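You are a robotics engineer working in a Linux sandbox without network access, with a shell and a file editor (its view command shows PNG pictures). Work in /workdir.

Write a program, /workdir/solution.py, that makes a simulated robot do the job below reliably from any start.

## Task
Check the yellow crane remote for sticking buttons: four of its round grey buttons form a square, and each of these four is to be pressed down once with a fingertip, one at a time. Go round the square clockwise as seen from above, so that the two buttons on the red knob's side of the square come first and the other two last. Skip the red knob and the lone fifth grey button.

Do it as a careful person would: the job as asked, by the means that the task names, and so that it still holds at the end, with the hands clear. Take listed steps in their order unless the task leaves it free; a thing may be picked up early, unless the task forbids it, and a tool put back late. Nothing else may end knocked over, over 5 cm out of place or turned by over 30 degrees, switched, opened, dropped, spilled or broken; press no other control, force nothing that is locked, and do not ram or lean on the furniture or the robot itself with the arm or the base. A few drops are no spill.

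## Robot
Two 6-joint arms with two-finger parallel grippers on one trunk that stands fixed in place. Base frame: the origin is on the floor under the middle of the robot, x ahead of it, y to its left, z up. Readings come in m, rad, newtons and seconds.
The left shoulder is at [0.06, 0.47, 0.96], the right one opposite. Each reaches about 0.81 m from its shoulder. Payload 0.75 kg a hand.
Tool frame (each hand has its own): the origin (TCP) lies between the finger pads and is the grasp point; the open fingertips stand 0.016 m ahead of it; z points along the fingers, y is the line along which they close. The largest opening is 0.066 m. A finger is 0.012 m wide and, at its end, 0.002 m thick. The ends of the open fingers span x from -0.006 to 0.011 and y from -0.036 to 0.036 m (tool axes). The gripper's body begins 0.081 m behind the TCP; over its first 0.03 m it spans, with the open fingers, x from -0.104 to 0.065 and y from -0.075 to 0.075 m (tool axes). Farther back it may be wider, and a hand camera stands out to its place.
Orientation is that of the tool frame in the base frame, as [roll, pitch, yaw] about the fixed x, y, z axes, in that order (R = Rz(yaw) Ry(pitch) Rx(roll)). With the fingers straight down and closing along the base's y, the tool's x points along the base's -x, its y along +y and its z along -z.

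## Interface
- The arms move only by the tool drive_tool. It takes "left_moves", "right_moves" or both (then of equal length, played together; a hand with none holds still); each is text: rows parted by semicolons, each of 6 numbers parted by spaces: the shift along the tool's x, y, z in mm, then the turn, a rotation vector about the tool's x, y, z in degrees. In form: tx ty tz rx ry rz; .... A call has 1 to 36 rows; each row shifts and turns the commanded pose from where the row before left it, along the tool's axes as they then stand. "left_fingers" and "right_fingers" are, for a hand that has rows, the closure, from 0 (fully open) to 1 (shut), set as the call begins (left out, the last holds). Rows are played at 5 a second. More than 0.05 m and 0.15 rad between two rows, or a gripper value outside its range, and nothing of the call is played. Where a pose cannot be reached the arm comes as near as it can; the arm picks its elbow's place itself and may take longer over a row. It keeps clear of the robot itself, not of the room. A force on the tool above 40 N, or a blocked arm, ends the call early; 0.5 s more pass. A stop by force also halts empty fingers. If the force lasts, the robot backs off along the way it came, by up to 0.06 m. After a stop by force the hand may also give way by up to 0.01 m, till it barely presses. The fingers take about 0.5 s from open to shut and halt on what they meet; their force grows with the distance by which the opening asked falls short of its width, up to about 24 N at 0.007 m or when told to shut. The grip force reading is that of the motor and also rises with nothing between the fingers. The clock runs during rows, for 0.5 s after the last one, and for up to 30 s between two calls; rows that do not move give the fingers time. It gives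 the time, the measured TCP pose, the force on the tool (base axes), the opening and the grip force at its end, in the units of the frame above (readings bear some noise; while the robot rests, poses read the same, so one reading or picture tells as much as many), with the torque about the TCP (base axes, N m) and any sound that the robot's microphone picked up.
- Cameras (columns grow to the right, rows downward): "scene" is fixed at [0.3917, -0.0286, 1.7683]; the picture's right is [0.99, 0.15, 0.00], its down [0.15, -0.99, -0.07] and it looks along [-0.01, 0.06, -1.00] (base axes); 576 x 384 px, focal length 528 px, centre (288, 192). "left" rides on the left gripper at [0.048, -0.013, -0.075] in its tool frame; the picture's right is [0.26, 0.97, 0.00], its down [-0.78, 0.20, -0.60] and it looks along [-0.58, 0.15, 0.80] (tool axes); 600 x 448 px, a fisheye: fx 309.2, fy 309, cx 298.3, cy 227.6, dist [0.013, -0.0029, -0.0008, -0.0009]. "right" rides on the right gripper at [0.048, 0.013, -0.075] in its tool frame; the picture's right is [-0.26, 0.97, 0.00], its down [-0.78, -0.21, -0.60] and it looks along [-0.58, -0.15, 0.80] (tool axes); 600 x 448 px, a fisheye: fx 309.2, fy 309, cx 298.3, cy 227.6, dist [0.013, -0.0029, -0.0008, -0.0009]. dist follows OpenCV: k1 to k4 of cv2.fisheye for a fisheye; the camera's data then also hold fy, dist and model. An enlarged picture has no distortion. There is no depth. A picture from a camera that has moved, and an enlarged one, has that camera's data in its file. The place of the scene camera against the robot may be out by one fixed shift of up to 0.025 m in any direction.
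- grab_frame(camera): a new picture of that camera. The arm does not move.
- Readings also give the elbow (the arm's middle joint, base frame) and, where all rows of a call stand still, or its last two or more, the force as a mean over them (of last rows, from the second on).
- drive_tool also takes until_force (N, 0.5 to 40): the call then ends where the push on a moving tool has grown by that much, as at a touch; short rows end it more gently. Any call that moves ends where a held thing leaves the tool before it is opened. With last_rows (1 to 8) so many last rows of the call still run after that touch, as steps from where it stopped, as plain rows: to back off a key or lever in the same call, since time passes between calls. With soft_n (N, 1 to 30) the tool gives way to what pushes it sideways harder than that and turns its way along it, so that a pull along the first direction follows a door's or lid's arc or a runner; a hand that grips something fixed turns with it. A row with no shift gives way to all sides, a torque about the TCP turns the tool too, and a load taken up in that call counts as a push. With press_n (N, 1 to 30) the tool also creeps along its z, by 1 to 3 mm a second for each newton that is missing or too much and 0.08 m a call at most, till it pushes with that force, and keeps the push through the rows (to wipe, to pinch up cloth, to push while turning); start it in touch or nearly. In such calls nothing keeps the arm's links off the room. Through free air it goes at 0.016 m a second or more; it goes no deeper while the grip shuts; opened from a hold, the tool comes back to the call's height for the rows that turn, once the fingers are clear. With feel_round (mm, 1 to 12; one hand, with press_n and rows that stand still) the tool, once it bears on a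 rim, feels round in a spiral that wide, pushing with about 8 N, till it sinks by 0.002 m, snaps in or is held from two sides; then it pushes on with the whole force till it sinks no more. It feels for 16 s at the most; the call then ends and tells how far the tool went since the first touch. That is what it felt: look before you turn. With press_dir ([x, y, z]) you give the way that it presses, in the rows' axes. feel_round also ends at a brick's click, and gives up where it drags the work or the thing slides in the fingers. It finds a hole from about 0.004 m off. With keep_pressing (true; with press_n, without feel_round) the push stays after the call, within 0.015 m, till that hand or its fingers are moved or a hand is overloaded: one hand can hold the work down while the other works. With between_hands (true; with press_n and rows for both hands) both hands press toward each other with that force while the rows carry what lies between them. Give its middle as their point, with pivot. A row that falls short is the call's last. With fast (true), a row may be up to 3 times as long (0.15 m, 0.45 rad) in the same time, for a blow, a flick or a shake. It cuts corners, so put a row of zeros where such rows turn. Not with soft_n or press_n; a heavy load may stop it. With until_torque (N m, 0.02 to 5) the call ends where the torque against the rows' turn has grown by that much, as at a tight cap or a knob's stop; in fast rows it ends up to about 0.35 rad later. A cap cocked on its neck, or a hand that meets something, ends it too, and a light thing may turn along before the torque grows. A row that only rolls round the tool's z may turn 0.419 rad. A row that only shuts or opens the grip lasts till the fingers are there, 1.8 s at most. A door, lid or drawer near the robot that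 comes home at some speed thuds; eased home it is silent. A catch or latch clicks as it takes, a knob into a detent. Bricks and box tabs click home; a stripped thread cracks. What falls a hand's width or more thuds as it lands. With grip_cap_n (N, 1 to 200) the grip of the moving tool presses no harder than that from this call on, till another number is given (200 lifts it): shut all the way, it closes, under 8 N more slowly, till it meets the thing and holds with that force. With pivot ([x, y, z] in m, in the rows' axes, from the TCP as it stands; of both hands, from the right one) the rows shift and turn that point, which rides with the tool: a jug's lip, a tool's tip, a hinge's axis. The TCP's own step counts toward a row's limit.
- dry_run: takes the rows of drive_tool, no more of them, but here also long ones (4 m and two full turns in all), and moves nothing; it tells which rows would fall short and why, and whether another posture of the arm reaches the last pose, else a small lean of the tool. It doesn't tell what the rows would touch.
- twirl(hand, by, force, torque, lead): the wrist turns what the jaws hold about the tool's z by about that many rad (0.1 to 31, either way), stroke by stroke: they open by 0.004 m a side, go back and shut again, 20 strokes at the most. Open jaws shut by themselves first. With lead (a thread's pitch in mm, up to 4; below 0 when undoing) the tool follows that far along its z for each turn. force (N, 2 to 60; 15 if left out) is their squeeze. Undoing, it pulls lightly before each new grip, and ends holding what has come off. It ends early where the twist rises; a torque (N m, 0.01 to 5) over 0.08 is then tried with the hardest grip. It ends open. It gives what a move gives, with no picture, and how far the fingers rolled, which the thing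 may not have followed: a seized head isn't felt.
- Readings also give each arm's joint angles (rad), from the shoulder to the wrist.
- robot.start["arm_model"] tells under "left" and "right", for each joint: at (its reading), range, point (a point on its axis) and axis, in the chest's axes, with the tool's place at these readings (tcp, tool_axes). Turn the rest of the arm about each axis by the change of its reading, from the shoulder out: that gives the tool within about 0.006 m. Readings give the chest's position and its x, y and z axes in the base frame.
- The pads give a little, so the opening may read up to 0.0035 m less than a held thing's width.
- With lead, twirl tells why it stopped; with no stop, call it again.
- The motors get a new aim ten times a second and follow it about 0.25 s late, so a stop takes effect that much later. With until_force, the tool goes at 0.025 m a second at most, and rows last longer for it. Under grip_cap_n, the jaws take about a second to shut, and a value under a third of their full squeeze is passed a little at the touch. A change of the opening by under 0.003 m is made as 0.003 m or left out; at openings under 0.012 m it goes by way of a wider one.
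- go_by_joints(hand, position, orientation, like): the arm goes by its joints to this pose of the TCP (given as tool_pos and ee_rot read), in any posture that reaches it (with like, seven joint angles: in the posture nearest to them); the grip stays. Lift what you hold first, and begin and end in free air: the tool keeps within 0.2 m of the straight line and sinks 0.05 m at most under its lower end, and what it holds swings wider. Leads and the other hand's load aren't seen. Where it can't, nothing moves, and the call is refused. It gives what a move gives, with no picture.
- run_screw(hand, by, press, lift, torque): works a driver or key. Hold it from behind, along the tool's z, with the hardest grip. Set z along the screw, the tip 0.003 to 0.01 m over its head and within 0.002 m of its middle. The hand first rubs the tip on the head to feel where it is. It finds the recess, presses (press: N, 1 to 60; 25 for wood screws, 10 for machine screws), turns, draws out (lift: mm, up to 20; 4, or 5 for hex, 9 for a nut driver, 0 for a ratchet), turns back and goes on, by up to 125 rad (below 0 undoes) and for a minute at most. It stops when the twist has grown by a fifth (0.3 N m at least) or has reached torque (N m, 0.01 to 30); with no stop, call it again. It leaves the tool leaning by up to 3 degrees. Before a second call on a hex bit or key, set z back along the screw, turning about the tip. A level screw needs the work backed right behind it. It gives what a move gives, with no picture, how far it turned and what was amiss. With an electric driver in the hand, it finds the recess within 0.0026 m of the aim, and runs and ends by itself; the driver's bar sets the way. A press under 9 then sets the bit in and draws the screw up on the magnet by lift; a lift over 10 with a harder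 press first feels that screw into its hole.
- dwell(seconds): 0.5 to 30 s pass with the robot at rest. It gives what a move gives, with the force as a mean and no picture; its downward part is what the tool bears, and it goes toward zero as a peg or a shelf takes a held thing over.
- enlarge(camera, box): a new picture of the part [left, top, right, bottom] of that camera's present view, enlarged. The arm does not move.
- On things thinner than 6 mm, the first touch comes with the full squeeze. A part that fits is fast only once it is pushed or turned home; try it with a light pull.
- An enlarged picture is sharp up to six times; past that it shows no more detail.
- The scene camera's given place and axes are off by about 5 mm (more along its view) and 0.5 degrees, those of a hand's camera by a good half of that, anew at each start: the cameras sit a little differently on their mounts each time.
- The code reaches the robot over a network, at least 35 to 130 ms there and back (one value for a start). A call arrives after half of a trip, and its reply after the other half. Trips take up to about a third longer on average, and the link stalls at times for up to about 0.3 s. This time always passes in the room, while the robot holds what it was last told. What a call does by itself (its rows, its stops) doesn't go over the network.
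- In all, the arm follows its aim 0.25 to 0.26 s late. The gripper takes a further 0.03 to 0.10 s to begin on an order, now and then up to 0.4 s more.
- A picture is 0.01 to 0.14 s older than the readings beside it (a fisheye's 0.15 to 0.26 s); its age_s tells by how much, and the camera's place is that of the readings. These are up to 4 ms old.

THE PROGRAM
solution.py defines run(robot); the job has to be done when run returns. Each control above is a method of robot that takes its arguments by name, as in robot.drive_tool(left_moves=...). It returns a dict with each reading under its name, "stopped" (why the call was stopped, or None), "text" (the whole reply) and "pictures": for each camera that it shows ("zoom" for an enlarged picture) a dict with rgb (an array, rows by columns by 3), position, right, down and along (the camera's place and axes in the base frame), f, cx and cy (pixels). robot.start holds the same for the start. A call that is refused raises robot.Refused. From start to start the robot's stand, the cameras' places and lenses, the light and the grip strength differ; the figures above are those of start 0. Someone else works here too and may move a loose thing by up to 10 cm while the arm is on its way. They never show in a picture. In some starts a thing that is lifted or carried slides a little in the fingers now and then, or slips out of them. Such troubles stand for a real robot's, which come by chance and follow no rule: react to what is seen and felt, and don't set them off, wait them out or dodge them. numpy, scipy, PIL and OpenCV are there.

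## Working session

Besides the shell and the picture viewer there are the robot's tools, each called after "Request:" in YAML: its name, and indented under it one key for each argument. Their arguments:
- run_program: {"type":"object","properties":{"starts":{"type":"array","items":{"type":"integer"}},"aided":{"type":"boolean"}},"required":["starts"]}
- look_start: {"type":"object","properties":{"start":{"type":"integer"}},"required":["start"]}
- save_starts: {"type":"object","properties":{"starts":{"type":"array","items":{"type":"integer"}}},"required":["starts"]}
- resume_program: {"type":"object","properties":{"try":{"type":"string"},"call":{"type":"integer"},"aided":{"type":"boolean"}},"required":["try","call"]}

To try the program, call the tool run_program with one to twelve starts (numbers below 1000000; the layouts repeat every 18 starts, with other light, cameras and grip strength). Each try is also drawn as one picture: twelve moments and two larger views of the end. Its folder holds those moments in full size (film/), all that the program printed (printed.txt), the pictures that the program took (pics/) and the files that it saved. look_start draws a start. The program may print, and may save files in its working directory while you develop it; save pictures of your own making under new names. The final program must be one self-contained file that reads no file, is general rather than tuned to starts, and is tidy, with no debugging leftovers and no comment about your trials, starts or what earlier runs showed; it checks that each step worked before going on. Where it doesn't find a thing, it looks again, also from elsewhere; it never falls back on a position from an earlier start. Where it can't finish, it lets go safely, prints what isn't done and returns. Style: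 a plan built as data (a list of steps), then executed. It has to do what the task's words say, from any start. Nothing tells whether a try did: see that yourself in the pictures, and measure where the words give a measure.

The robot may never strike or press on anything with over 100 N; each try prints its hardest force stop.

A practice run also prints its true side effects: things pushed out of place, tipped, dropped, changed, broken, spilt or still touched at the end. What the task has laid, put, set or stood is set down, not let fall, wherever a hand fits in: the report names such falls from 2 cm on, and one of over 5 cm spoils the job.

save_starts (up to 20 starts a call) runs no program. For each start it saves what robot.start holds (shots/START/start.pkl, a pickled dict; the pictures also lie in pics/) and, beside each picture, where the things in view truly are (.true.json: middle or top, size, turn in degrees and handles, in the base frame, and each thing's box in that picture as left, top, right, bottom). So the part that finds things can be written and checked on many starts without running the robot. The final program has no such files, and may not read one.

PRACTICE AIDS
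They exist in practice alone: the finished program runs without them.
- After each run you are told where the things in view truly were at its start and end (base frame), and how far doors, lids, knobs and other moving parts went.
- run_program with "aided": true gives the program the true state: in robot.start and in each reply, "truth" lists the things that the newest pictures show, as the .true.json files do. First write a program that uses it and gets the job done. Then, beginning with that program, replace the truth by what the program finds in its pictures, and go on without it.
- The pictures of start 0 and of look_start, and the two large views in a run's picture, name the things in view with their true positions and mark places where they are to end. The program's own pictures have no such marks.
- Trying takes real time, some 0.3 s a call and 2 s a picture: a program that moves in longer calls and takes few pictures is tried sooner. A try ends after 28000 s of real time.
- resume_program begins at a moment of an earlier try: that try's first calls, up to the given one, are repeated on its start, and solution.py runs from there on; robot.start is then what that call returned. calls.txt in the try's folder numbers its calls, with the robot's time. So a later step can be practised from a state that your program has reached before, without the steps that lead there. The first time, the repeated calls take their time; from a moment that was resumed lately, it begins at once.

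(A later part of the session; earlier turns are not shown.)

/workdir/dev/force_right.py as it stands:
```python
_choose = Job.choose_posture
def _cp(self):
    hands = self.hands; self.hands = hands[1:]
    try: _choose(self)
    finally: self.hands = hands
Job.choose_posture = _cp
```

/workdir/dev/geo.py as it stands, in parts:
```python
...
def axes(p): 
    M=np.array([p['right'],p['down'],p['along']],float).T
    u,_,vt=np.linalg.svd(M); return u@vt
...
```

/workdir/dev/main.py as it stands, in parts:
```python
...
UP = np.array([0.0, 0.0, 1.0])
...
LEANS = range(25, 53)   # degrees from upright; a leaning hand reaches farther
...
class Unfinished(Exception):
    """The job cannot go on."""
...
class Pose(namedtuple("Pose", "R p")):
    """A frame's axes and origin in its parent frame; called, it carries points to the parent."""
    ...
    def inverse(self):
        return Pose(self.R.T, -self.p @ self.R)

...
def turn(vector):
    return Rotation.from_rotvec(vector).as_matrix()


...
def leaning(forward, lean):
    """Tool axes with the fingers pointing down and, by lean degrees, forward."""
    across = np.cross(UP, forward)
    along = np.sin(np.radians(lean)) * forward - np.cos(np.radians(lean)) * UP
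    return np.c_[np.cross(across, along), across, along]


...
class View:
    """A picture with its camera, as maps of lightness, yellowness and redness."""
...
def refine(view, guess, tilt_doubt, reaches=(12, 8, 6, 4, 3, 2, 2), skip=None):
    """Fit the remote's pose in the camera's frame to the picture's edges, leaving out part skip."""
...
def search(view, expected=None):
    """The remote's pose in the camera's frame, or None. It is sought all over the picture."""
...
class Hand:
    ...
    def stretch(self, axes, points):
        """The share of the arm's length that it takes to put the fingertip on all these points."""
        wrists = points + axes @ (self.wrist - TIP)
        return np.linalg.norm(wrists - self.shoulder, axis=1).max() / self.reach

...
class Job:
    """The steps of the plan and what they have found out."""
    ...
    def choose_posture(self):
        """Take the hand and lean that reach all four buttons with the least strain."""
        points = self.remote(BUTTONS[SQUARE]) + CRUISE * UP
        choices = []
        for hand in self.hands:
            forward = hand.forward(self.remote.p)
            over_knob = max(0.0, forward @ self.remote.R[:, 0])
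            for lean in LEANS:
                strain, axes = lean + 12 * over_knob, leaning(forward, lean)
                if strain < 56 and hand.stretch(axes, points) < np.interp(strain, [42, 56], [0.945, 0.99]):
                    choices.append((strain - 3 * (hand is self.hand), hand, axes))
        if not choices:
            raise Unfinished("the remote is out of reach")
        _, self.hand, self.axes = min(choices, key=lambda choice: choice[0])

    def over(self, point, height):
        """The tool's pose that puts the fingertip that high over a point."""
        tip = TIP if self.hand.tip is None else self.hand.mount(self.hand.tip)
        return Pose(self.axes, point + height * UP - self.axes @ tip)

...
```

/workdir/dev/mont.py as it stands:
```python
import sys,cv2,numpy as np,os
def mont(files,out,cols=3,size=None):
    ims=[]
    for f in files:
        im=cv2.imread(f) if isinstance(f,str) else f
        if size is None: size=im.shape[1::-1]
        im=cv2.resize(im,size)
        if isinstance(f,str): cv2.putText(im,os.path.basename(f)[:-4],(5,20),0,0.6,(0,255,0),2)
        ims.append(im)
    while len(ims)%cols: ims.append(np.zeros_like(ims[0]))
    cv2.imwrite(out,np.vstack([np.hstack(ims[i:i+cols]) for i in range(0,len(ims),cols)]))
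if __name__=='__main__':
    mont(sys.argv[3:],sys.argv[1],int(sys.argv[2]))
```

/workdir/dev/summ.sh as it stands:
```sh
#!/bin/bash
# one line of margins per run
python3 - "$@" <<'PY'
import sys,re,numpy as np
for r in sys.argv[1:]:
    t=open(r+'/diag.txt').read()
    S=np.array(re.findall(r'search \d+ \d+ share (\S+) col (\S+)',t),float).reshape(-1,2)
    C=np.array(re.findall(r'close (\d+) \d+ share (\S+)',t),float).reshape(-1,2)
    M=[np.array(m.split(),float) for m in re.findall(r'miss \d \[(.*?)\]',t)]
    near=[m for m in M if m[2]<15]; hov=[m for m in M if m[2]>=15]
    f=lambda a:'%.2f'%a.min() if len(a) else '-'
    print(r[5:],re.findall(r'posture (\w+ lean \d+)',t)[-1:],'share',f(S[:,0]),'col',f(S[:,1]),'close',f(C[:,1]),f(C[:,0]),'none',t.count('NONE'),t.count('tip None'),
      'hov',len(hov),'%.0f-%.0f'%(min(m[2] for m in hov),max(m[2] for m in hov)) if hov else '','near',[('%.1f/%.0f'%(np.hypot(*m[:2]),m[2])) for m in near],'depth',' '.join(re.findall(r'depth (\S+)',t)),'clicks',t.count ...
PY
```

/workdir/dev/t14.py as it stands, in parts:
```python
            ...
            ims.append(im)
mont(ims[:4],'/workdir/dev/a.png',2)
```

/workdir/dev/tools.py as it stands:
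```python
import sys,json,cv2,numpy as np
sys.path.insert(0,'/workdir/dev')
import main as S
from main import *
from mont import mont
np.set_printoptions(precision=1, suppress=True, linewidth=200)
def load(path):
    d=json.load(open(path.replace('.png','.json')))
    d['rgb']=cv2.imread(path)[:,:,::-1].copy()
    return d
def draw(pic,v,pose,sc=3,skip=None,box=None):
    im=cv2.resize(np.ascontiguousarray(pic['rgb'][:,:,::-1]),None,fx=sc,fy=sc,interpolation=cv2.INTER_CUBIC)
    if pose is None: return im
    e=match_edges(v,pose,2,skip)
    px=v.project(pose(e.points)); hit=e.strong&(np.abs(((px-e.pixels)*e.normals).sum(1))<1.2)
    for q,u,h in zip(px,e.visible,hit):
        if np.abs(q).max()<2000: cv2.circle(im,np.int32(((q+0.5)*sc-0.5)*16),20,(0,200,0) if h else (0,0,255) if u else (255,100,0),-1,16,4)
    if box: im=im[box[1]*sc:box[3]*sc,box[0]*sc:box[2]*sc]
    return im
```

```bash
cd /workdir && cat > dev/t15.py <<'EOF'
from tools import *
import pickle,types
s=pickle.load(open('/workdir/shots/0/start.pkl','rb'))
job=Job(types.SimpleNamespace(start=s))
print('reach',job.hands[0].reach,'wrist',job.hands[0].wrist*1000,job.hands[0].shoulder*1000)
R=turn(np.radians(28)*UP)
ys=np.arange(0.16,-0.11,-0.02)
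print('     ',' '.join('%5.2f'%y for y in ys))
for x in np.arange(0.64,0.35,-0.02):
    row=[]
    for y in ys:
        job.remote=Pose(R,np.array([x-0.006,y-0.004,0.975])); job.hand=None
        try:
            job.choose_posture(); row.append('  %s%2.0f'%(job.hand.side[0],np.degrees(np.arccos(-job.axes[2,2]))))
        except Unfinished: row.append('    -')
    print('%.2f '%x,' '.join(row))
EOF
cd dev && python3 t15.py; cd ..; dev/summ.sh runs/014_start{18,19,20,22,23}; head -30 runs/014_start20/diag.txt
```

```text
reach 0.6058496508886106 wrist [   0.     0.  -199.7] [ 59.9 470.  960.1]
       0.16  0.14  0.12  0.10  0.08  0.06  0.04  0.02  0.00 -0.02 -0.04 -0.06 -0.08 -0.10
0.64    l44   l45   l47   l49     -     -     -     -     -     -     -     -     -     -
0.62    l41   l42   l44   l46   l48   l50     -     -     -     -     -     -     -   r43
0.60    l38   l40   l41   l43   l45   l47   l50     -     -     -     -   r44   r42   r40
0.58    l35   l37   l39   l41   l43   l45   l47   l49   l52     -   r44   r42   r40   r38
0.56    l31   l33   l36   l38   l40   l42   l44   l47   l49   l52   r41   r39   r37   r35
0.54    l27   l29   l32   l35   l38   l40   l42   l44   l47   l49   r39   r37   r35   r33
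0.52    l25   l25   l28   l31   l34   l37   l40   l42   l44   l47   r37   r35   r32   r30
0.50    l25   l25   l25   l27   l30   l33   l37   l40   l42   l45   r35   r32   r30   r27
0.48    l25   l25   l25   l25   l27   l30   l33   l37   l40   l42   r32   r30   r26   r25
0.46    l25   l25   l25   l25   l25   l26   l30   l33   l37   l40   r30   r26   r25   r25
0.44    l25   l25   l25   l25   l25   l25   l27   l30   l34   l37   r27   r25   r25   r25
0.42    l25   l25   l25   l25   l25   l25   l25   l27   l31   l34   r25   r25   r25   r25
0.40    l25   l25   l25   l25   l25   l25   l25   l25   l28   l32   r25   r25   r25   r25
0.38    l25   l25   l25   l25   l25   l25   l25   l25   l25   l29   l33   r25   r25   r25
0.36    l25   l25   l25   l25   l25   l25   l25   l25   l25   l26   l30   l34   r25   r25
014_start18 ['left lean 40'] share 0.86 col 1.10 close 0.69 114.00 none 0 0 hov 5 26-31 near ['1.8/8', '1.4/10', '2.5/8', '0.5/8'] depth 4.2 0.0 4.0 -0.1 4.1 0.0 3.9 0.0 clicks 4
014_start19 ['left lean 26'] share 0.89 col 1.41 close 0.86 143.00 none 2 0 hov 5 25-30 near ['1.7/8', '1.5/10', '0.5/8', '0.8/8'] depth 3.9 0.2 4.0 0.0 3.9 0.0 4.1 0.1 clicks 4
014_start20 ['left lean 37'] share 0.88 col 1.31 close 0.73 143.00 none 3 0 hov 7 28-32 near ['0.7/9', '1.2/10', '1.3/8', '1.7/8'] depth 4.0 0.2 4.1 0.0 4.0 0.0 4.0 0.1 clicks 4
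014_start22 ['left lean 27'] share 0.84 col 1.28 close 0.83 101.00 none 2 0 hov 8 27-36 near ['2.8/8', '2.2/10', '2.4/9', '0.9/10'] depth 4.0 0.1 4.0 0.1 4.0 0.0 4.0 0.1 clicks 4
014_start23 ['left lean 32'] share 0.85 col 1.42 close 0.78 135.00 none 0 0 hov 6 23-30 near ['1.8/8', '3.0/8', '0.4/9', '0.4/8'] depth 4.1 0.2 4.0 0.0 4.0 0.0 4.1 0.1 clicks 4
1 grab scene up=-0.0 down=-0.0 right=-0.0 left=-0.0 horn=-0.0 remote [460.  12. 955.] -152.0
    search 354 361 share 0.98 col 2.16 moved [0. 0. 0.] [0. 0. 0.] at [473.9  -9.2 986.9]
INJECT ('survey',)
    posture right lean 25
2 drive left t 2.5 pos [ 263.2  245.1 1156.2] F [  9.3 -11.6   8.5] heard None stop None
3 drive right t 5.5 pos [ 322.4  -82.5 1129.1] F [10.1 17.4  9.2] heard None stop None
4 grab right up=-0.0 down=-0.0 right=-0.0 left=-0.0 horn=-0.0 remote [460.  12. 955.] -152.0
5 drive right t 7.6 pos [ 322.3  -82.9 1129.4] F [ 3.5  6.4 -2. ] heard None stop None
6 grab right up=-0.0 down=-0.0 right=-0.0 left=-0.0 horn=-0.0 remote [460.  12. 955.] -152.0
    tip [ 1.  -0.   0.3]
7 grab right up=-0.0 down=-0.0 right=-0.0 left=-0.0 horn=-0.0 remote [460.  12. 955.] -152.0
    search NONE
8 drive right t 10.1 pos [ 295.   -54.5 1126.3] F [ 0.3 -0.2  7.3] heard None stop None
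9 grab right up=-0.0 down=-0.0 right=-0.0 left=-0.0 horn=-0.0 remote [460.  12. 955.] -152.0
    search NONE
10 drive right t 12.9 pos [ 344.5 -122.9 1158.2] F [-0.2  1.1 -8.4] heard None stop None
11 grab right up=-0.0 down=-0.0 right=-0.0 left=-0.0 horn=-0.0 remote [460.  12. 955.] -152.0
    search NONE
12 grab scene up=-0.0 down=-0.0 right=-0.0 left=-0.0 horn=-0.0 remote [460.  12. 955.] -152.0
    search 329 361 share 0.91 col 2.00 moved [0. 0. 0.] [0. 0. 0.] at [473.9  -9.  986.3]
    posture left lean 41
13 drive right t 16.9 pos [ 276.  -214.2 1153.4] F [ 9.6 12.1  7.8] heard None stop None
14 drive left t 20.1 pos [ 372.3   75.  1146.4] F [-1.6  0.5  5.3] heard None stop None
15 grab left up=-0.0 down=-0.0 right=-0.0 left=-0.0 horn=-0.0 remote [460.  12. 955.] -152.0
16 drive left t 22.1 pos [ 373.    74.4 1146.1] F [ 0.6 -1.   6.7] heard None stop None
17 grab left up=-0.0 down=-0.0 right=-0.0 left=-0.0 horn=-0.0 remote [460.  12. 955.] -152.0
    tip [-1.8  3.1 -0.4]
18 grab left up=-0.0 down=-0.0 right=-0.0 left=-0.0 horn=-0.0 remote [460.  12. 955.] -152.0
    search 339 351 share 0.97 col 2.05 moved [-7.4 18.2 -7.1] [-1.5 -0.9 -2.2] at [458.8   3.4 979.2]
    posture left lean 37
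```

```bash
cd /workdir && python3 - <<'EOF'
p='dev/main.py'
s=open(p).read()
old=s[s.index("            for lean in LEANS:\n                strain, axes"):s.index("    def over(self, point, height):")]
new='''            for lean in LEANS:
                strain, axes = lean + 12 * over_knob, leaning(forward, lean)
                excess = hand.stretch(axes, points) - np.interp(strain, [42, 56], [0.945, 0.99])
                if strain < 56 and excess < 0.05:
                    choices.append((max(0.0, excess), strain - 3 * (hand is self.hand), hand, axes))
        if not choices:
            raise Unfinished("the remote is out of reach")
        *_, self.hand, self.axes = min(choices, key=lambda choice: choice[:2])

'''
s=s.replace(old,new)
open(p,'w').write(s)
EOF
(cd dev && python3 t15.py | head -9); cat dev/main.py dev/force_right.py dev/diag.py > solution.py
```

```text
reach 0.6058496508886106 wrist [   0.     0.  -199.7] [ 59.9 470.  960.1]
       0.16  0.14  0.12  0.10  0.08  0.06  0.04  0.02  0.00 -0.02 -0.04 -0.06 -0.08 -0.10
0.64    l44   l45   l47   l49   l50   l50   l50     -     -     -     -   r44   r44   r44
0.62    l41   l42   l44   l46   l48   l50   l51   l51   l51     -   r44   r44   r44   r43
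0.60    l38   l40   l41   l43   l45   l47   l50   l51   l51   l52   r44   r44   r42   r40
0.58    l35   l37   l39   l41   l43   l45   l47   l49   l52   l52   r44   r42   r40   r38
0.56    l31   l33   l36   l38   l40   l42   l44   l47   l49   l52   r41   r39   r37   r35
0.54    l27   l29   l32   l35   l38   l40   l42   l44   l47   l49   r39   r37   r35   r33
0.52    l25   l25   l28   l31   l34   l37   l40   l42   l44   l47   r37   r35   r32   r30
```

Request:
run_program:
  starts: [24,26,29,32]
  aided: true

```text
start 24: the program ran to its end; ended at 60 s after 46 calls; force stops 0; side effects: none; picture: runs/015_start24/film.png
truly, at the start (base frame, m): crane remote up button middle [0.491, -0.015, 0.971], slid to -0.0 (shut 0.0, open 0.004); crane remote down button middle [0.477, 0.011, 0.971], slid to -0.0 (shut 0.0, open 0.004); crane remote right button middle [0.517, 0.032, 0.971], slid to -0.0 (shut 0.0, open 0.004); crane remote left button middle [0.531, 0.006, 0.971], slid to -0.0 (shut 0.0, open 0.004); crane remote horn button middle [0.564, 0.04, 0.971], slid to -0.0 (shut 0.0, open 0.004); crane remote stop switch middle [0.444, -0.024, 0.979], turned to -0.0 degrees (shut 0.0, open 60.0); thread tape middle [0.48, 0.105, 0.939], turned 150.0 degrees; M16 x 30 hex bolt middle [0.5, -0.08, 0.95], turned 90.0 degrees; paper towel middle [0.449, 0.267, 0.934], its own corners [[0.482, 0.23, 0.934], [0.475, 0.309, 0.934], [0.416, 0.304, 0.934], [0.423, 0.225, 0.934]], 100% lying open; beam clamp middle [0.484, -0.232, 0.955], turned 131.0 degrees; crane remote middle [0.51, 0.012, 0.955], turned -152.0 degrees; gas hose middle [0.574, -0.177, 0.938]; adjustable spanner middle [0.526, 0.3, 0.944], turned 100.0 degrees; beam clamp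 middle [0.572, -0.27, 0.955], turned 123.0 degrees; green screwdriver middle [0.665, 0.239, 0.945], turned 6.0 degrees; steel rod middle [0.63, 0.159, 0.934], turned -180.0 degrees
truly, at the end (base frame, m): crane remote up button middle [0.493, -0.013, 0.971], slid to -0.0 (shut 0.0, open 0.004); crane remote down button middle [0.479, 0.013, 0.971], slid to -0.0 (shut 0.0, open 0.004); crane remote right button middle [0.519, 0.034, 0.971], slid to -0.0 (shut 0.0, open 0.004); crane remote left button middle [0.533, 0.008, 0.971], slid to -0.0 (shut 0.0, open 0.004); crane remote horn button middle [0.565, 0.042, 0.971], slid to -0.0 (shut 0.0, open 0.004); crane remote stop switch middle [0.445, -0.022, 0.979], turned to 0.0 degrees (shut 0.0, open 60.0); paper towel middle [0.449, 0.267, 0.934], its own corners [[0.482, 0.23, 0.934], [0.475, 0.309, 0.934], [0.416, 0.304, 0.934], [0.423, 0.225, 0.934]], 100% lying open; beam clamp middle [0.484, -0.232, 0.955], turned 131.0 degrees; thread tape middle [0.48, 0.105, 0.939], turned 150.0 degrees; M16 x 30 hex bolt middle [0.5, -0.08, 0.95], turned 90.0 degrees; adjustable spanner middle [0.526, 0.3, 0.944], turned 100.0 degrees; beam clamp middle [0.572, -0.27, 0.955], turned 123.0 degrees; gas hose middle [0.574, -0.177, 0.938]; crane remote middle [0.511, 0.013, 0.955], turned -152.0 degrees; grey screwdriver middle [0.606, 0.341, 0.944], turned 80.0 degrees; pump pliers handle middle [0.372, 0.578, 0.94], turned to 27.0 degrees (shut 0.0, open 27.0)
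truly, parts that move: crane remote up button slides from 0 (shut) to 4 (open) mm: -0 at the start, -0 to 4 on the way, -0 at the end; crane remote down button slides from 0 (shut) to 4 (open) mm: -0 at the start, -0 to 4 on the way, -0 at the end; crane remote right button slides from 0 (shut) to 4 (open) mm: -0 at the start, -0 to 4 on the way, -0 at the end; crane remote left button slides from 0 (shut) to 4 (open) mm: -0 at the start, -0 to 4 on the way, -0 at the end; crane remote horn button slides from 0 (shut) to 4 (open) mm: -0 at the start, -0 to -0 on the way, -0 at the end; crane remote stop switch turns from 0 (shut) to 60 (open) degrees: -0 at the start, -0 to -0 on the way, 0 at the end; pump pliers handle turns from 0 (shut) to 27 (open) degrees: 27 at the start, 27 to 27 on the way, 27 at the end
Button 1 went 4.0 mm down.
Button 1 came back up.
Button 2 went 3.3 mm down.
Button 2 came back up.
Button 3 went 4.1 mm down.
Button 3 came back up.
Button 4 went 4.1 mm down.
Button 4 came back up.
Each of the four buttons was pressed once, clockwise.

start 26: the program ran to its end; ended at 59 s after 46 calls; force stops 0; side effects: none; picture: runs/015_start26/film.png
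truly, at the start (base frame, m): crane remote up button middle [0.441, -0.015, 0.971], slid to -0.0 (shut 0.0, open 0.004); crane remote down button middle [0.427, 0.011, 0.971], slid to -0.0 (shut 0.0, open 0.004); crane remote right button middle [0.467, 0.032, 0.971], slid to -0.0 (shut 0.0, open 0.004); crane remote left button middle [0.481, 0.006, 0.971], slid to -0.0 (shut 0.0, open 0.004); crane remote horn button middle [0.514, 0.04, 0.971], slid to -0.0 (shut 0.0, open 0.004); crane remote stop switch middle [0.394, -0.024, 0.979], turned to -0.0 degrees (shut 0.0, open 60.0); thread tape middle [0.43, 0.105, 0.939], turned 150.0 degrees; M16 x 30 hex bolt middle [0.45, -0.08, 0.95], turned 90.0 degrees; crane remote middle [0.46, 0.012, 0.955], turned -152.0 degrees; beam clamp middle [0.434, -0.232, 0.955], turned 131.0 degrees; paper towel middle [0.399, 0.267, 0.934], its own corners [[0.432, 0.23, 0.934], [0.425, 0.309, 0.934], [0.366, 0.304, 0.934], [0.373, 0.225, 0.934]], 100% lying open; gas hose middle [0.524, -0.177, 0.938]; adjustable spanner middle [0.476, 0.3, 0.944], turned 100.0 degrees; beam clamp middle [0.522, -0.27, 0.955], turned 123.0 degrees; steel rod middle [0.58, 0.159, 0.934], turned -180.0 degrees; green screwdriver middle [0.615, 0.239, 0.945], turned 6.0 degrees
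truly, at the end (base frame, m): crane remote up button middle [0.443, -0.013, 0.971], slid to -0.0 (shut 0.0, open 0.004); crane remote down button middle [0.429, 0.013, 0.971], slid to -0.0 (shut 0.0, open 0.004); crane remote right button middle [0.469, 0.034, 0.971], slid to -0.0 (shut 0.0, open 0.004); crane remote left button middle [0.483, 0.008, 0.971], slid to -0.0 (shut 0.0, open 0.004); crane remote horn button middle [0.515, 0.042, 0.971], slid to -0.0 (shut 0.0, open 0.004); crane remote stop switch middle [0.395, -0.022, 0.979], turned to 0.0 degrees (shut 0.0, open 60.0); paper towel middle [0.399, 0.267, 0.934], its own corners [[0.432, 0.23, 0.934], [0.425, 0.309, 0.934], [0.366, 0.304, 0.934], [0.373, 0.225, 0.934]], 100% lying open; beam clamp middle [0.434, -0.232, 0.955], turned 131.0 degrees; thread tape middle [0.43, 0.105, 0.939], turned 150.0 degrees; adjustable spanner middle [0.476, 0.3, 0.944], turned 100.0 degrees; M16 x 30 hex bolt middle [0.45, -0.08, 0.95], turned 90.0 degrees; beam clamp middle [0.522, -0.27, 0.955], turned 123.0 degrees; gas hose middle [0.524, -0.177, 0.938]; crane remote middle [0.462, 0.014, 0.955], turned -152.0 degrees; grey screwdriver middle [0.556, 0.341, 0.944], turned 80.0 degrees; green screwdriver middle [0.615, 0.239, 0.945], turned 6.0 degrees
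truly, parts that move: crane remote up button slides from 0 (shut) to 4 (open) mm: -0 at the start, -0 to 4 on the way, -0 at the end; crane remote down button slides from 0 (shut) to 4 (open) mm: -0 at the start, -0 to 4 on the way, -0 at the end; crane remote right button slides from 0 (shut) to 4 (open) mm: -0 at the start, -0 to 4 on the way, -0 at the end; crane remote left button slides from 0 (shut) to 4 (open) mm: -0 at the start, -0 to 4 on the way, -0 at the end; crane remote horn button slides from 0 (shut) to 4 (open) mm: -0 at the start, -0 to -0 on the way, -0 at the end; crane remote stop switch turns from 0 (shut) to 60 (open) degrees: -0 at the start, -0 to -0 on the way, 0 at the end
Button 1 went 4.2 mm down.
Button 1 came back up.
Button 2 went 4.5 mm down.
Button 2 came back up.
Button 3 went 4.1 mm down.
Button 3 came back up.
Button 4 went 4.1 mm down.
Button 4 came back up.
Each of the four buttons was pressed once, clockwise.

start 29: the program ran to its end; ended at 63 s after 48 calls; force stops 0; side effects: none; picture: runs/015_start29/film.png
truly, at the start (base frame, m): crane remote up button middle [0.441, -0.015, 0.971], slid to -0.0 (shut 0.0, open 0.004); crane remote down button middle [0.427, 0.011, 0.971], slid to -0.0 (shut 0.0, open 0.004); crane remote right button middle [0.467, 0.032, 0.971], slid to -0.0 (shut 0.0, open 0.004); crane remote left button middle [0.481, 0.006, 0.971], slid to -0.0 (shut 0.0, open 0.004); crane remote horn button middle [0.514, 0.04, 0.971], slid to -0.0 (shut 0.0, open 0.004); crane remote stop switch middle [0.394, -0.024, 0.979], turned to -0.0 degrees (shut 0.0, open 60.0); thread tape middle [0.43, 0.105, 0.939], turned 150.0 degrees; M16 x 30 hex bolt middle [0.45, -0.08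, 0.95], turned 90.0 degrees; crane remote middle [0.46, 0.012, 0.955], turned -152.0 degrees; beam clamp middle [0.434, -0.232, 0.955], turned 131.0 degrees; paper towel middle [0.399, 0.267, 0.934], its own corners [[0.432, 0.23, 0.934], [0.425, 0.309, 0.934], [0.366, 0.304, 0.934], [0.373, 0.225, 0.934]], 100% lying open; gas hose middle [0.524, -0.177, 0.938]; adjustable spanner middle [0.476, 0.3, 0.944], turned 100.0 degrees; beam clamp middle [0.522, -0.27, 0.955], turned 123.0 degrees; steel rod middle [0.58, 0.159, 0.934], turned -180.0 degrees; green screwdriver middle [0.615, 0.239, 0.945], turned 6.0 degrees
truly, at the end (base frame, m): crane remote up button middle [0.441, -0.015, 0.971], slid to -0.0 (shut 0.0, open 0.004); crane remote down button middle [0.427, 0.011, 0.971], slid to -0.0 (shut 0.0, open 0.004); crane remote right button middle [0.467, 0.033, 0.971], slid to -0.0 (shut 0.0, open 0.004); crane remote left button middle [0.481, 0.006, 0.971], slid to -0.0 (shut 0.0, open 0.004); crane remote horn button middle [0.514, 0.04, 0.971], slid to -0.0 (shut 0.0, open 0.004); crane remote stop switch middle [0.394, -0.023, 0.979], turned to 0.0 degrees (shut 0.0, open 60.0); beam clamp middle [0.434, -0.232, 0.955], turned 131.0 degrees; paper towel middle [0.399, 0.267, 0.934], its own corners [[0.432, 0.23, 0.934], [0.425, 0.309, 0.934], [0.366, 0.304, 0.934], [0.373, 0.225, 0.934]], 100% lying open; thread tape middle [0.43, 0.105, 0.939], turned 150.0 degrees; M16 x 30 hex bolt middle [0.45, -0.08, 0.95], turned 90.0 degrees; adjustable spanner middle [0.476, 0.3, 0.944], turned 100.0 degrees; beam clamp middle [0.522, -0.27, 0.955], turned 123.0 degrees; gas hose middle [0.524, -0.177, 0.938]; crane remote middle [0.46, 0.012, 0.955], turned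 -152.0 degrees; green screwdriver middle [0.615, 0.239, 0.945], turned 6.0 degrees; grey screwdriver middle [0.556, 0.341, 0.944], turned 80.0 degrees
truly, parts that move: crane remote up button slides from 0 (shut) to 4 (open) mm: -0 at the start, -0 to 4 on the way, -0 at the end; crane remote down button slides from 0 (shut) to 4 (open) mm: -0 at the start, -0 to 4 on the way, -0 at the end; crane remote right button slides from 0 (shut) to 4 (open) mm: -0 at the start, -0 to 4 on the way, -0 at the end; crane remote left button slides from 0 (shut) to 4 (open) mm: -0 at the start, -0 to 4 on the way, -0 at the end; crane remote horn button slides from 0 (shut) to 4 (open) mm: -0 at the start, -0 to -0 on the way, -0 at the end; crane remote stop switch turns from 0 (shut) to 60 (open) degrees: -0 at the start, -0 to -0 on the way, 0 at the end
Button 1 went 4.0 mm down.
Button 1 came back up.
Button 2 went 4.1 mm down.
Button 2 came back up.
Button 3 went 3.9 mm down.
Button 3 came back up.
Button 4 went 3.9 mm down.
Button 4 came back up.
Each of the four buttons was pressed once, clockwise.

start 32: the program ran to its end; ended at 121 s after 86 calls; force stops 0; side effects: none; picture: runs/015_start32/film.png
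truly, at the start (base frame, m): crane remote up button middle [0.441, 0.035, 0.971], slid to -0.0 (shut 0.0, open 0.004); crane remote down button middle [0.427, 0.061, 0.971], slid to -0.0 (shut 0.0, open 0.004); crane remote right button middle [0.467, 0.082, 0.971], slid to -0.0 (shut 0.0, open 0.004); crane remote left button middle [0.481, 0.056, 0.971], slid to -0.0 (shut 0.0, open 0.004); crane remote horn button middle [0.514, 0.09, 0.971], slid to -0.0 (shut 0.0, open 0.004); crane remote stop switch middle [0.394, 0.026, 0.979], turned to -0.0 degrees (shut 0.0, open 60.0); thread tape middle [0.43, 0.155, 0.939], turned 150.0 degrees; paper towel middle [0.399, 0.317, 0.934], its own corners [[0.432, 0.28, 0.934], [0.425, 0.359, 0.934], [0.366, 0.354, 0.934], [0.373, 0.275, 0.934]], 100% lying open; M16 x 30 hex bolt middle [0.45, -0.03, 0.95], turned 90.0 degrees; beam clamp middle [0.434, -0.182, 0.955], turned 131.0 degrees; crane remote middle [0.46, 0.062, 0.955], turned -152.0 degrees; adjustable spanner middle [0.476, 0.35, 0.944], turned 100.0 degrees; gas hose middle [0.524, -0.127, 0.938]; green screwdriver middle [0.615, 0.289, 0.945], turned 6.0 degrees; beam clamp middle [0.522, -0.22, 0.955], turned 123.0 degrees; steel rod middle [0.58, 0.209, 0.934], turned -180.0 degrees
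truly, at the end (base frame, m): crane remote up button middle [0.442, 0.037, 0.971], slid to -0.0 (shut 0.0, open 0.004); crane remote down button middle [0.428, 0.064, 0.971], slid to -0.0 (shut 0.0, open 0.004); crane remote right button middle [0.468, 0.085, 0.971], slid to -0.0 (shut 0.0, open 0.004); crane remote left button middle [0.482, 0.058, 0.971], slid to -0.0 (shut 0.0, open 0.004); crane remote horn button middle [0.515, 0.093, 0.971], slid to -0.0 (shut 0.0, open 0.004); crane remote stop switch middle [0.394, 0.029, 0.979], turned to 0.0 degrees (shut 0.0, open 60.0); paper towel middle [0.399, 0.317, 0.934], its own corners [[0.432, 0.28, 0.934], [0.425, 0.359, 0.934], [0.366, 0.354, 0.934], [0.373, 0.275, 0.934]], 100% lying open; beam clamp middle [0.434, -0.182, 0.955], turned 131.0 degrees; adjustable spanner middle [0.476, 0.35, 0.944], turned 100.0 degrees; M16 x 30 hex bolt middle [0.45, -0.03, 0.95], turned 90.0 degrees; thread tape middle [0.43, 0.155, 0.939], turned 150.0 degrees; beam clamp middle [0.522, -0.22, 0.955], turned 123.0 degrees; gas hose middle [0.524, -0.127, 0.938]; grey screwdriver middle [0.556, 0.391, 0.944], turned 80.0 degrees; crane remote middle [0.461, 0.064, 0.955], turned -152.0 degrees; green screwdriver middle [0.615, 0.289, 0.945], turned 6.0 degrees
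truly, parts that move: crane remote up button slides from 0 (shut) to 4 (open) mm: -0 at the start, -0 to 4 on the way, -0 at the end; crane remote down button slides from 0 (shut) to 4 (open) mm: -0 at the start, -0 to 4 on the way, -0 at the end; crane remote right button slides from 0 (shut) to 4 (open) mm: -0 at the start, -0 to 4 on the way, -0 at the end; crane remote left button slides from 0 (shut) to 4 (open) mm: -0 at the start, -0 to 4 on the way, -0 at the end; crane remote horn button slides from 0 (shut) to 4 (open) mm: -0 at the start, -0 to -0 on the way, -0 at the end; crane remote stop switch turns from 0 (shut) to 60 (open) degrees: -0 at the start, -0 to -0 on the way, 0 at the end
Button 1 went 3.9 mm down.
Button 1 came back up.
Looking again: the remote is not where it was.
Button 2 went 3.0 mm down.
Button 2 came back up.
Looking again: the remote is not where it was.
Looking again: the remote is not where it was.
Looking again: the remote is not where it was.
Button 3 went 4.1 mm down.
Button 3 came back up.
Button 4 went 4.2 mm down.
Button 4 came back up.
Each of the four buttons was pressed once, clockwise.
```

```bash
cd /workdir && dev/summ.sh runs/015_*; sed -n 26,150p runs/015_start32/diag.txt | cut -c1-130 | grep -v "^[0-9]* drive"; grep -A3 -B3 "depth 3.3" runs/015_start24/diag.txt | cut -c1-150
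```

```text
015_start24 ['right lean 42'] share 0.64 col 0.61 close 0.59 53.00 none 0 0 hov 5 29-32 near ['1.7/9', '1.3/8', '1.2/-1', '1.1/-1', '1.1/8', '1.1/8'] depth 4.0 -0.4 None None -0.2 4.1 0.2 4.1 -0.1 clicks 4
015_start26 ['right lean 36'] share 0.69 col 0.60 close 0.51 49.00 none 0 0 hov 5 27-31 near ['0.1/10', '2.7/9', '1.2/7', '2.3/9'] depth 4.2 -0.2 4.5 0.1 3.0 4.1 0.6 4.1 0.2 clicks 4
015_start29 ['right lean 37'] share 0.72 col 0.69 close 0.55 54.00 none 0 0 hov 6 28-34 near ['0.3/9', '1.4/9', '0.3/4', '2.3/12'] depth 4.0 -0.3 4.1 0.2 2.8 3.9 0.1 3.9 0.3 clicks 4
015_start32 ['right lean 44'] share 0.60 col 0.73 close 0.51 43.00 none 8 0 hov 5 24-33 near ['1.2/8', '1.3/10', '1.6/-1', '1.2/-1', '1.3/-1', '1.2/7', '1.5/9'] depth 3.8 3.9 -0.3 None None None -0.2 4.1 -0.1 4.2 -0.2 clicks 4
    close 43 85 share 0.51 col 0.34 moved [ 1.   0.1 -0. ] [-0.1 -0.2 -0.3]
    depth 3.8
17 grab right up=4.0 down=-0.0 right=-0.0 left=-0.0 horn=-0.0 remote [460.  62. 955.] -152.0
    close 47 85 share 0.55 col 0.32 moved [ 0.2 -0.1 -0.1] [-0.1 -0.2 -0.1]
    depth 3.9
19 grab right up=-0.0 down=-0.0 right=-0.0 left=-0.0 horn=-0.0 remote [460.  62. 955.] -152.0
    search 147 214 share 0.69 col 1.10 moved [-0.8  0.7 -0.2] [0.2 0.5 0.5] at [459.1  59.3 972.7]
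    depth -0.3
21 grab right up=-0.0 down=-0.0 right=-0.0 left=-0.0 horn=-0.0 remote [460.  62. 955.] -152.0
    search NONE
22 grab scene up=-0.0 down=-0.0 right=-0.0 left=-0.0 horn=-0.0 remote [460.  62. 955.] -152.0
    search NONE
24 grab scene up=-0.0 down=-0.0 right=-0.0 left=-0.0 horn=-0.0 remote [460.  62. 955.] -152.0
    search 351 359 share 0.98 col 2.18 moved [0. 0. 0.] [0. 0. 0.] at [460.2  46.4 982. ]
    posture right lean 43
26 grab right up=-0.0 down=-0.0 right=-0.0 left=-0.0 horn=-0.0 remote [460.  62. 955.] -152.0
    search 235 344 share 0.68 col 1.43 moved [ 1.7 14.3 -9. ] [-0.5  0.6  2.1] at [454.9  59.8 973.1]
    posture right lean 43
28 grab right up=-0.0 down=-0.0 right=-0.0 left=-0.0 horn=-0.0 remote [460.  62. 955.] -152.0
    search 219 343 share 0.64 col 1.55 moved [ 3.3 -0.8  0.5] [-0.3 -0.4 -0.1] at [458.2  60.9 973.6]
30 grab right up=-0.0 down=-0.0 right=-0.0 left=-0.0 horn=-0.0 remote [460.  62. 955.] -152.0
    search 207 311 share 0.67 col 1.42 moved [ 0.1 -2.  -0.1] [-0.8 -0.2 -0.4] at [459.3  59.2 973.5]
    miss 1 [-0.3 -0.4 32.9] corr [0. 0. 0.]
32 grab right up=-0.0 down=-0.0 right=-0.0 left=-0.0 horn=-0.0 remote [460.  62. 955.] -152.0
    close 130 183 share 0.71 col 1.20 moved [ 1.8 -0.2 -0.7] [-0.1  0.1 -0.2]
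    miss 1 [-0.8  1.  10. ] corr [0. 0. 0.]
34 grab right up=-0.0 down=4.0 right=-0.0 left=-0.0 horn=-0.0 remote [460.  63. 955.] -152.0
    close 87 128 share 0.68 col 0.73 moved [1.  0.4 0.1] [-0.2  0.1 -0.3]
    depth None
    miss 1 [-0.7  1.4 -0.8] corr [0. 0. 0.]
36 grab right up=-0.0 down=4.0 right=-0.0 left=-0.0 horn=-0.0 remote [461.  64. 955.] -152.0
    close 81 124 share 0.65 col 0.71 moved [0.7 0.6 0.1] [-0.1  0.1 -0.1]
    depth None
    miss 1 [-0.5  1.1 -1.1] corr [0. 0. 0.]
38 grab right up=-0.0 down=4.0 right=-0.0 left=-0.0 horn=-0.0 remote [461.  64. 955.] -152.0
    close 80 125 share 0.64 col 0.67 moved [-0.1 -0.   0.1] [-0.   0.1 -0. ]
    depth None
    miss 1 [ 0.1  1.3 -1. ] corr [0. 0. 0.]
40 grab right up=-0.0 down=-0.0 right=-0.0 left=-0.0 horn=-0.0 remote [460.  63. 955.] -152.0
    search 175 264 share 0.66 col 1.38 moved [-2.2  0.1  0.4] [ 0.2 -0.3  0.6] at [459.9  60.7 973.6]
    depth -0.2
42 grab right up=-0.0 down=-0.0 right=-0.0 left=-0.0 horn=-0.0 remote [460.  63. 955.] -152.0
    search NONE
43 grab scene up=-0.0 down=-0.0 right=-0.0 left=-0.0 horn=-0.0 remote [460.  63. 955.] -152.0
    search NONE
45 grab scene up=-0.0 down=-0.0 right=-0.0 left=-0.0 horn=-0.0 remote [460.  63. 955.] -152.0
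    search 355 362 share 0.98 col 2.19 moved [0. 0. 0.] [0. 0. 0.] at [460.1  47.5 982.6]
    posture right lean 43
47 grab right up=-0.0 down=-0.0 right=-0.0 left=-0.0 horn=-0.0 remote [460.  63. 955.] -152.0
    search 254 344 share 0.74 col 1.56 moved [  2.7  14.3 -11.9] [-1.2  0.3  2. ] at [455.8  61.4 970.8]
    posture right lean 43
49 grab right up=-0.0 down=-0.0 right=-0.0 left=-0.0 horn=-0.0 remote [460.  63. 955.] -152.0
    search 245 342 share 0.72 col 1.63 moved [ 2.6 -1.4  1.1] [ 0.4 -0.2 -0.4] at [458.7  61.6 971.9]
51 grab right up=-0.0 down=-0.0 right=-0.0 left=-0.0 horn=-0.0 remote [460.  63. 955.] -152.0
    search NONE
52 grab scene up=-0.0 down=-0.0 right=-0.0 left=-0.0 horn=-0.0 remote [460.  63. 955.] -152.0
    search NONE
54 grab scene up=-0.0 down=-0.0 right=-0.0 left=-0.0 horn=-0.0 remote [460.  63. 955.] -152.0
    search 354 360 share 0.98 col 2.17 moved [0. 0. 0.] [0. 0. 0.] at [460.3  47.5 982.1]
    posture right lean 43
56 grab right up=-0.0 down=-0.0 right=-0.0 left=-0.0 horn=-0.0 remote [460.  63. 955.] -152.0
    search 253 344 share 0.74 col 1.50 moved [  3.8  14.9 -10.7] [-0.7  0.3  1.9] at [456.6  62.4 971.4]
    posture right lean 44
58 grab right up=-0.0 down=-0.0 right=-0.0 left=-0.0 horn=-0.0 remote [460.  63. 955.] -152.0
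    search 243 342 share 0.71 col 1.62 moved [ 1.3 -1.9  0.6] [-0.1 -0.2 -0.2] at [458.7  61.5 972. ]
60 grab right up=-0.0 down=-0.0 right=-0.0 left=-0.0 horn=-0.0 remote [460.  63. 955.] -152.0
    search NONE
61 grab scene up=-0.0 down=-0.0 right=-0.0 left=-0.0 horn=-0.0 remote [460.  63. 955.] -152.0
    search NONE
63 grab scene up=-0.0 down=-0.0 right=-0.0 left=-0.0 horn=-0.0 remote [460.  63. 955.] -152.0
    search 355 362 share 0.98 col 2.19 moved [0. 0. 0.] [0. 0. 0.] at [460.4  47.4 981.8]
    posture right lean 43
65 grab right up=-0.0 down=-0.0 right=-0.0 left=-0.0 horn=-0.0 remote [460.  63. 955.] -152.0
    search 272 344 share 0.79 col 1.62 moved [  4.5  16.1 -11.3] [-1.1  0.1  2.1] at [456.8  63.8 970.6]
    posture right lean 44
67 grab right up=-0.0 down=-0.0 right=-0.0 left=-0.0 horn=-0.0 remote [460.  63. 955.] -152.0
    search 231 342 share 0.68 col 1.59 moved [ 0.2 -3.1  1.6] [ 0.5  0.  -0.5] at [458.5  61.2 972.2]
69 grab right up=-0.0 down=-0.0 right=-0.0 left=-0.0 horn=-0.0 remote [460.  63. 955.] -152.0
    search 147 245 share 0.60 col 0.84 moved [ 0.8 -2.6  1.4] [-0.9  0.   0. ] at [460.5  59.4 973.6]
    miss 2 [-0.8  3.6 24.5] corr [0. 0. 0.]
71 grab right up=-0.0 down=-0.0 right=-0.0 left=-0.0 horn=-0.0 remote [460.  63. 955.] -152.0
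    search 151 239 share 0.63 col 0.80 moved [-0.   0.  -0.1] [-0.1 -0.  -0. ] at [460.5  59.3 973.5]
    miss 2 [ 0.8 -1.1 29.1] corr [ 0.6 -0.9  0. ]
73 grab right up=-0.0 down=-0.0 right=-0.0 left=-0.0 horn=-0.0 remote [460.  63. 955.] -152.0
    close 109 172 share 0.63 col 0.49 moved [-0.3  0.1  0. ] [ 0.1  0.1 -0.1]
    miss 2 [ 0.6 -1.   6.6] corr [ 0.6 -0.9  0. ]
75 grab right up=-0.0 down=-0.0 right=4.0 left=-0.0 horn=-0.0 remote [461.  64. 955.] -152.0
    close 82 149 share 0.55 col 0.50 moved [0.9 0.6 0.1] [ 0.1 -0.1 -0. ]
    depth 4.1
77 grab right up=-0.0 down=-0.0 right=-0.0 left=-0.0 horn=-0.0 remote [461.  64. 955.] -152.0
    search 161 244 share 0.66 col 0.82 moved [-0.4 -0.3  0.5] [-0.1 -0.   0.1] at [460.5  59.8 974.1]
    depth -0.1
79 grab right up=-0.0 down=-0.0 right=-0.0 left=-0.0 horn=-0.0 remote [461.  64. 955.] -152.0
    search 152 228 share 0.67 col 0.73 moved [-1.2 -0.3 -3.3] [ 0.5 -0.  -0. ] at [459.6  58.9 970.9]
    miss 3 [ 1.  -0.9 31.6] corr [ 0.6 -0.9  0. ]
```

```bash
cd /workdir && ls runs/015_start32/pics | grep png | head -30 | tr '\n' ' '; cat > dev/t16.py <<'EOF'
from tools import *
import glob
fs=sorted(glob.glob('/workdir/runs/015_start32/pics/*_right.png'))[3:]
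rem=None; ims=[]
for f in fs[:22]:
    pic=load(f); v=View(pic)
    if rem is None: p=search(v); rem=v.camera@p
    ex=v.camera.inverse()@rem
    fit=refine(v,ex,0.02)
    print(f[-13:],fit.hits,fit.visible,'%.2f %.2f'%(fit.hits/fit.visible,fit.colour))
    rem=v.camera@fit.pose
    im=draw(pic,v,fit.pose,2,box=(130,0,490,260)); cv2.putText(im,f[-13:-4]+' %.2f'%(fit.hits/fit.visible),(5,20),0,0.7,(0,255,255),2)
    if fit.hits/fit.visible<0.66: ims.append(im)
mont(ims[:4],'/workdir/dev/a.png',2)
EOF
cd dev && python3 t16.py
```

```text
000_left.png 000_right.png 000_scene.png 001_scene.png 005_right.png 007_right.png 008_right.png 011_right.png 013_right.png 016_right.png 018_right.png 020_right.png 023_right.png 025_right.png 026_scene.png 028_scene.png 030_right.png 033_right.png 035_right.png 038_right.png 040_right.png 042_right.png 044_right.png 047_right.png 049_right.png 050_scene.png 052_scene.png 054_right.png 057_right.png 059_right.png 008_right.png 280 344 0.81 1.65
011_right.png 250 342 0.73 1.64
013_right.png 178 275 0.65 1.43
016_right.png 110 175 0.63 0.71
018_right.png 46 109 0.42 0.34
020_right.png 46 104 0.44 0.35
023_right.png 145 215 0.67 1.10
025_right.png 169 313 0.54 1.35
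030_right.png 235 344 0.68 1.43
033_right.png 219 343 0.64 1.55
035_right.png 204 311 0.66 1.42
038_right.png 150 222 0.68 1.21
040_right.png 86 134 0.64 0.72
042_right.png 83 129 0.64 0.69
044_right.png 81 128 0.63 0.67
047_right.png 175 264 0.66 1.38
049_right.png 120 238 0.50 0.65
054_right.png 254 344 0.74 1.55
057_right.png 243 342 0.71 1.63
059_right.png 108 243 0.44 0.71
064_right.png 248 344 0.72 1.49
067_right.png 244 342 0.71 1.62
```

View /workdir/dev/a.png

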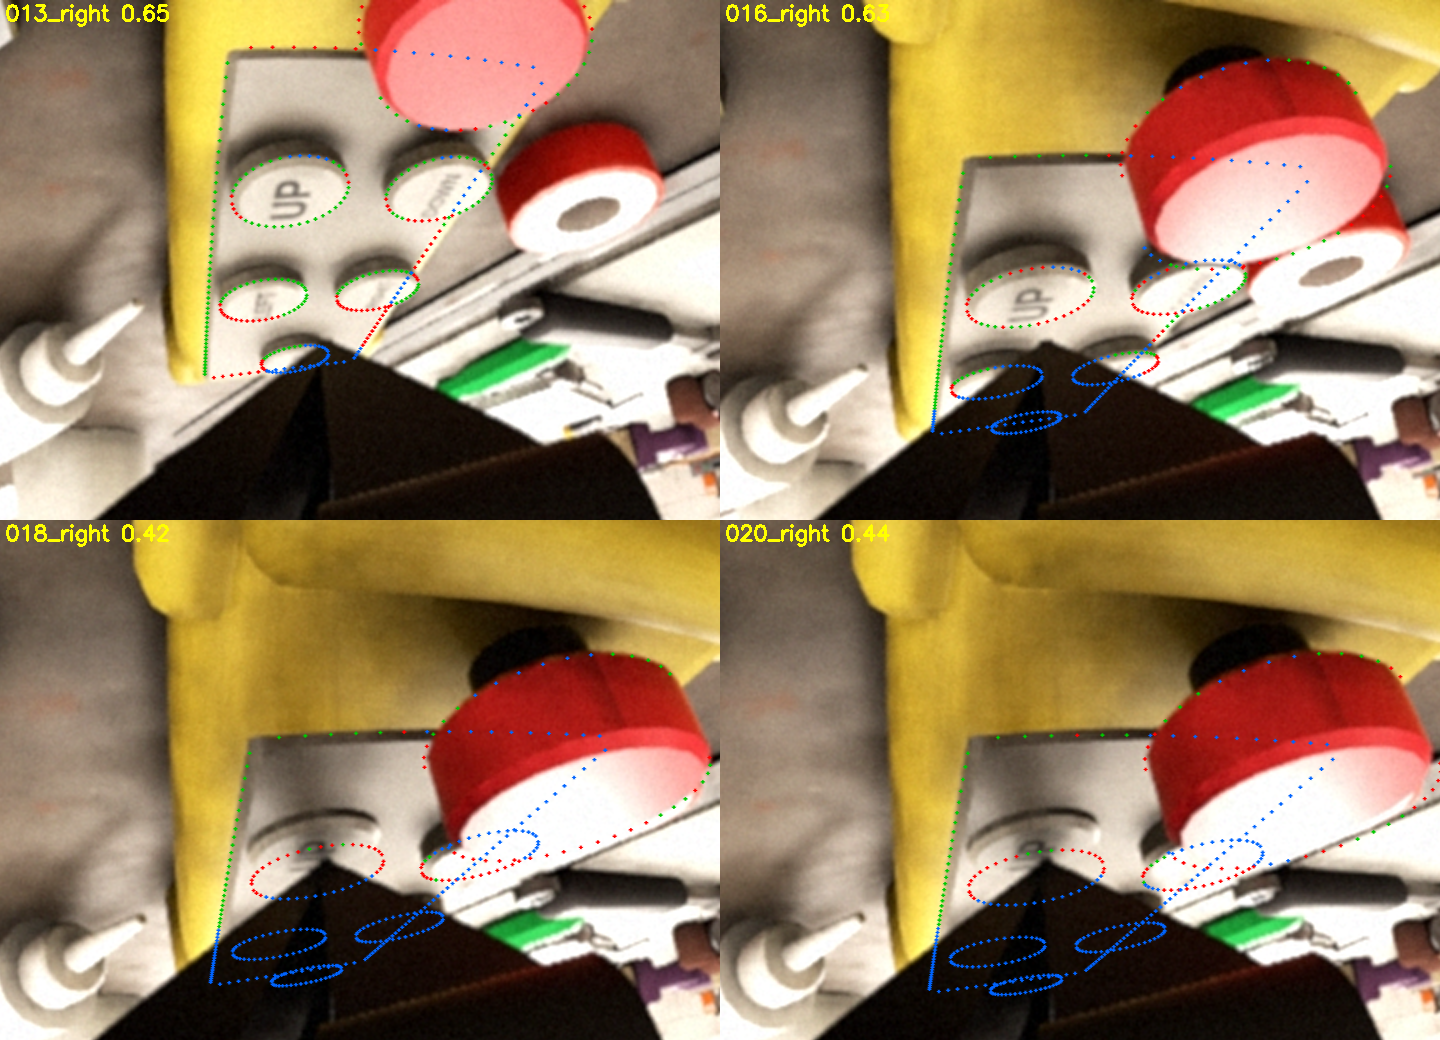

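```bash
cd /workdir && cat > dev/hard.py <<'EOF'

# ===== development: steep lean, blind scene camera =====
LEANS = range(25, 53)
_choose_h = Job.choose_posture
def _cph(self):
    global LEANS
    LEANS = range(51, 53)
    try: _choose_h(self)
    finally: LEANS = range(25, 53)
Job.choose_posture = _cph
_search_h = search
def search(view, expected=None):
    return _search_h(view, expected) if view.fisheye else None
EOF
cat dev/main.py dev/hard.py dev/diag.py > solution.py
```

```text
(no output)
```

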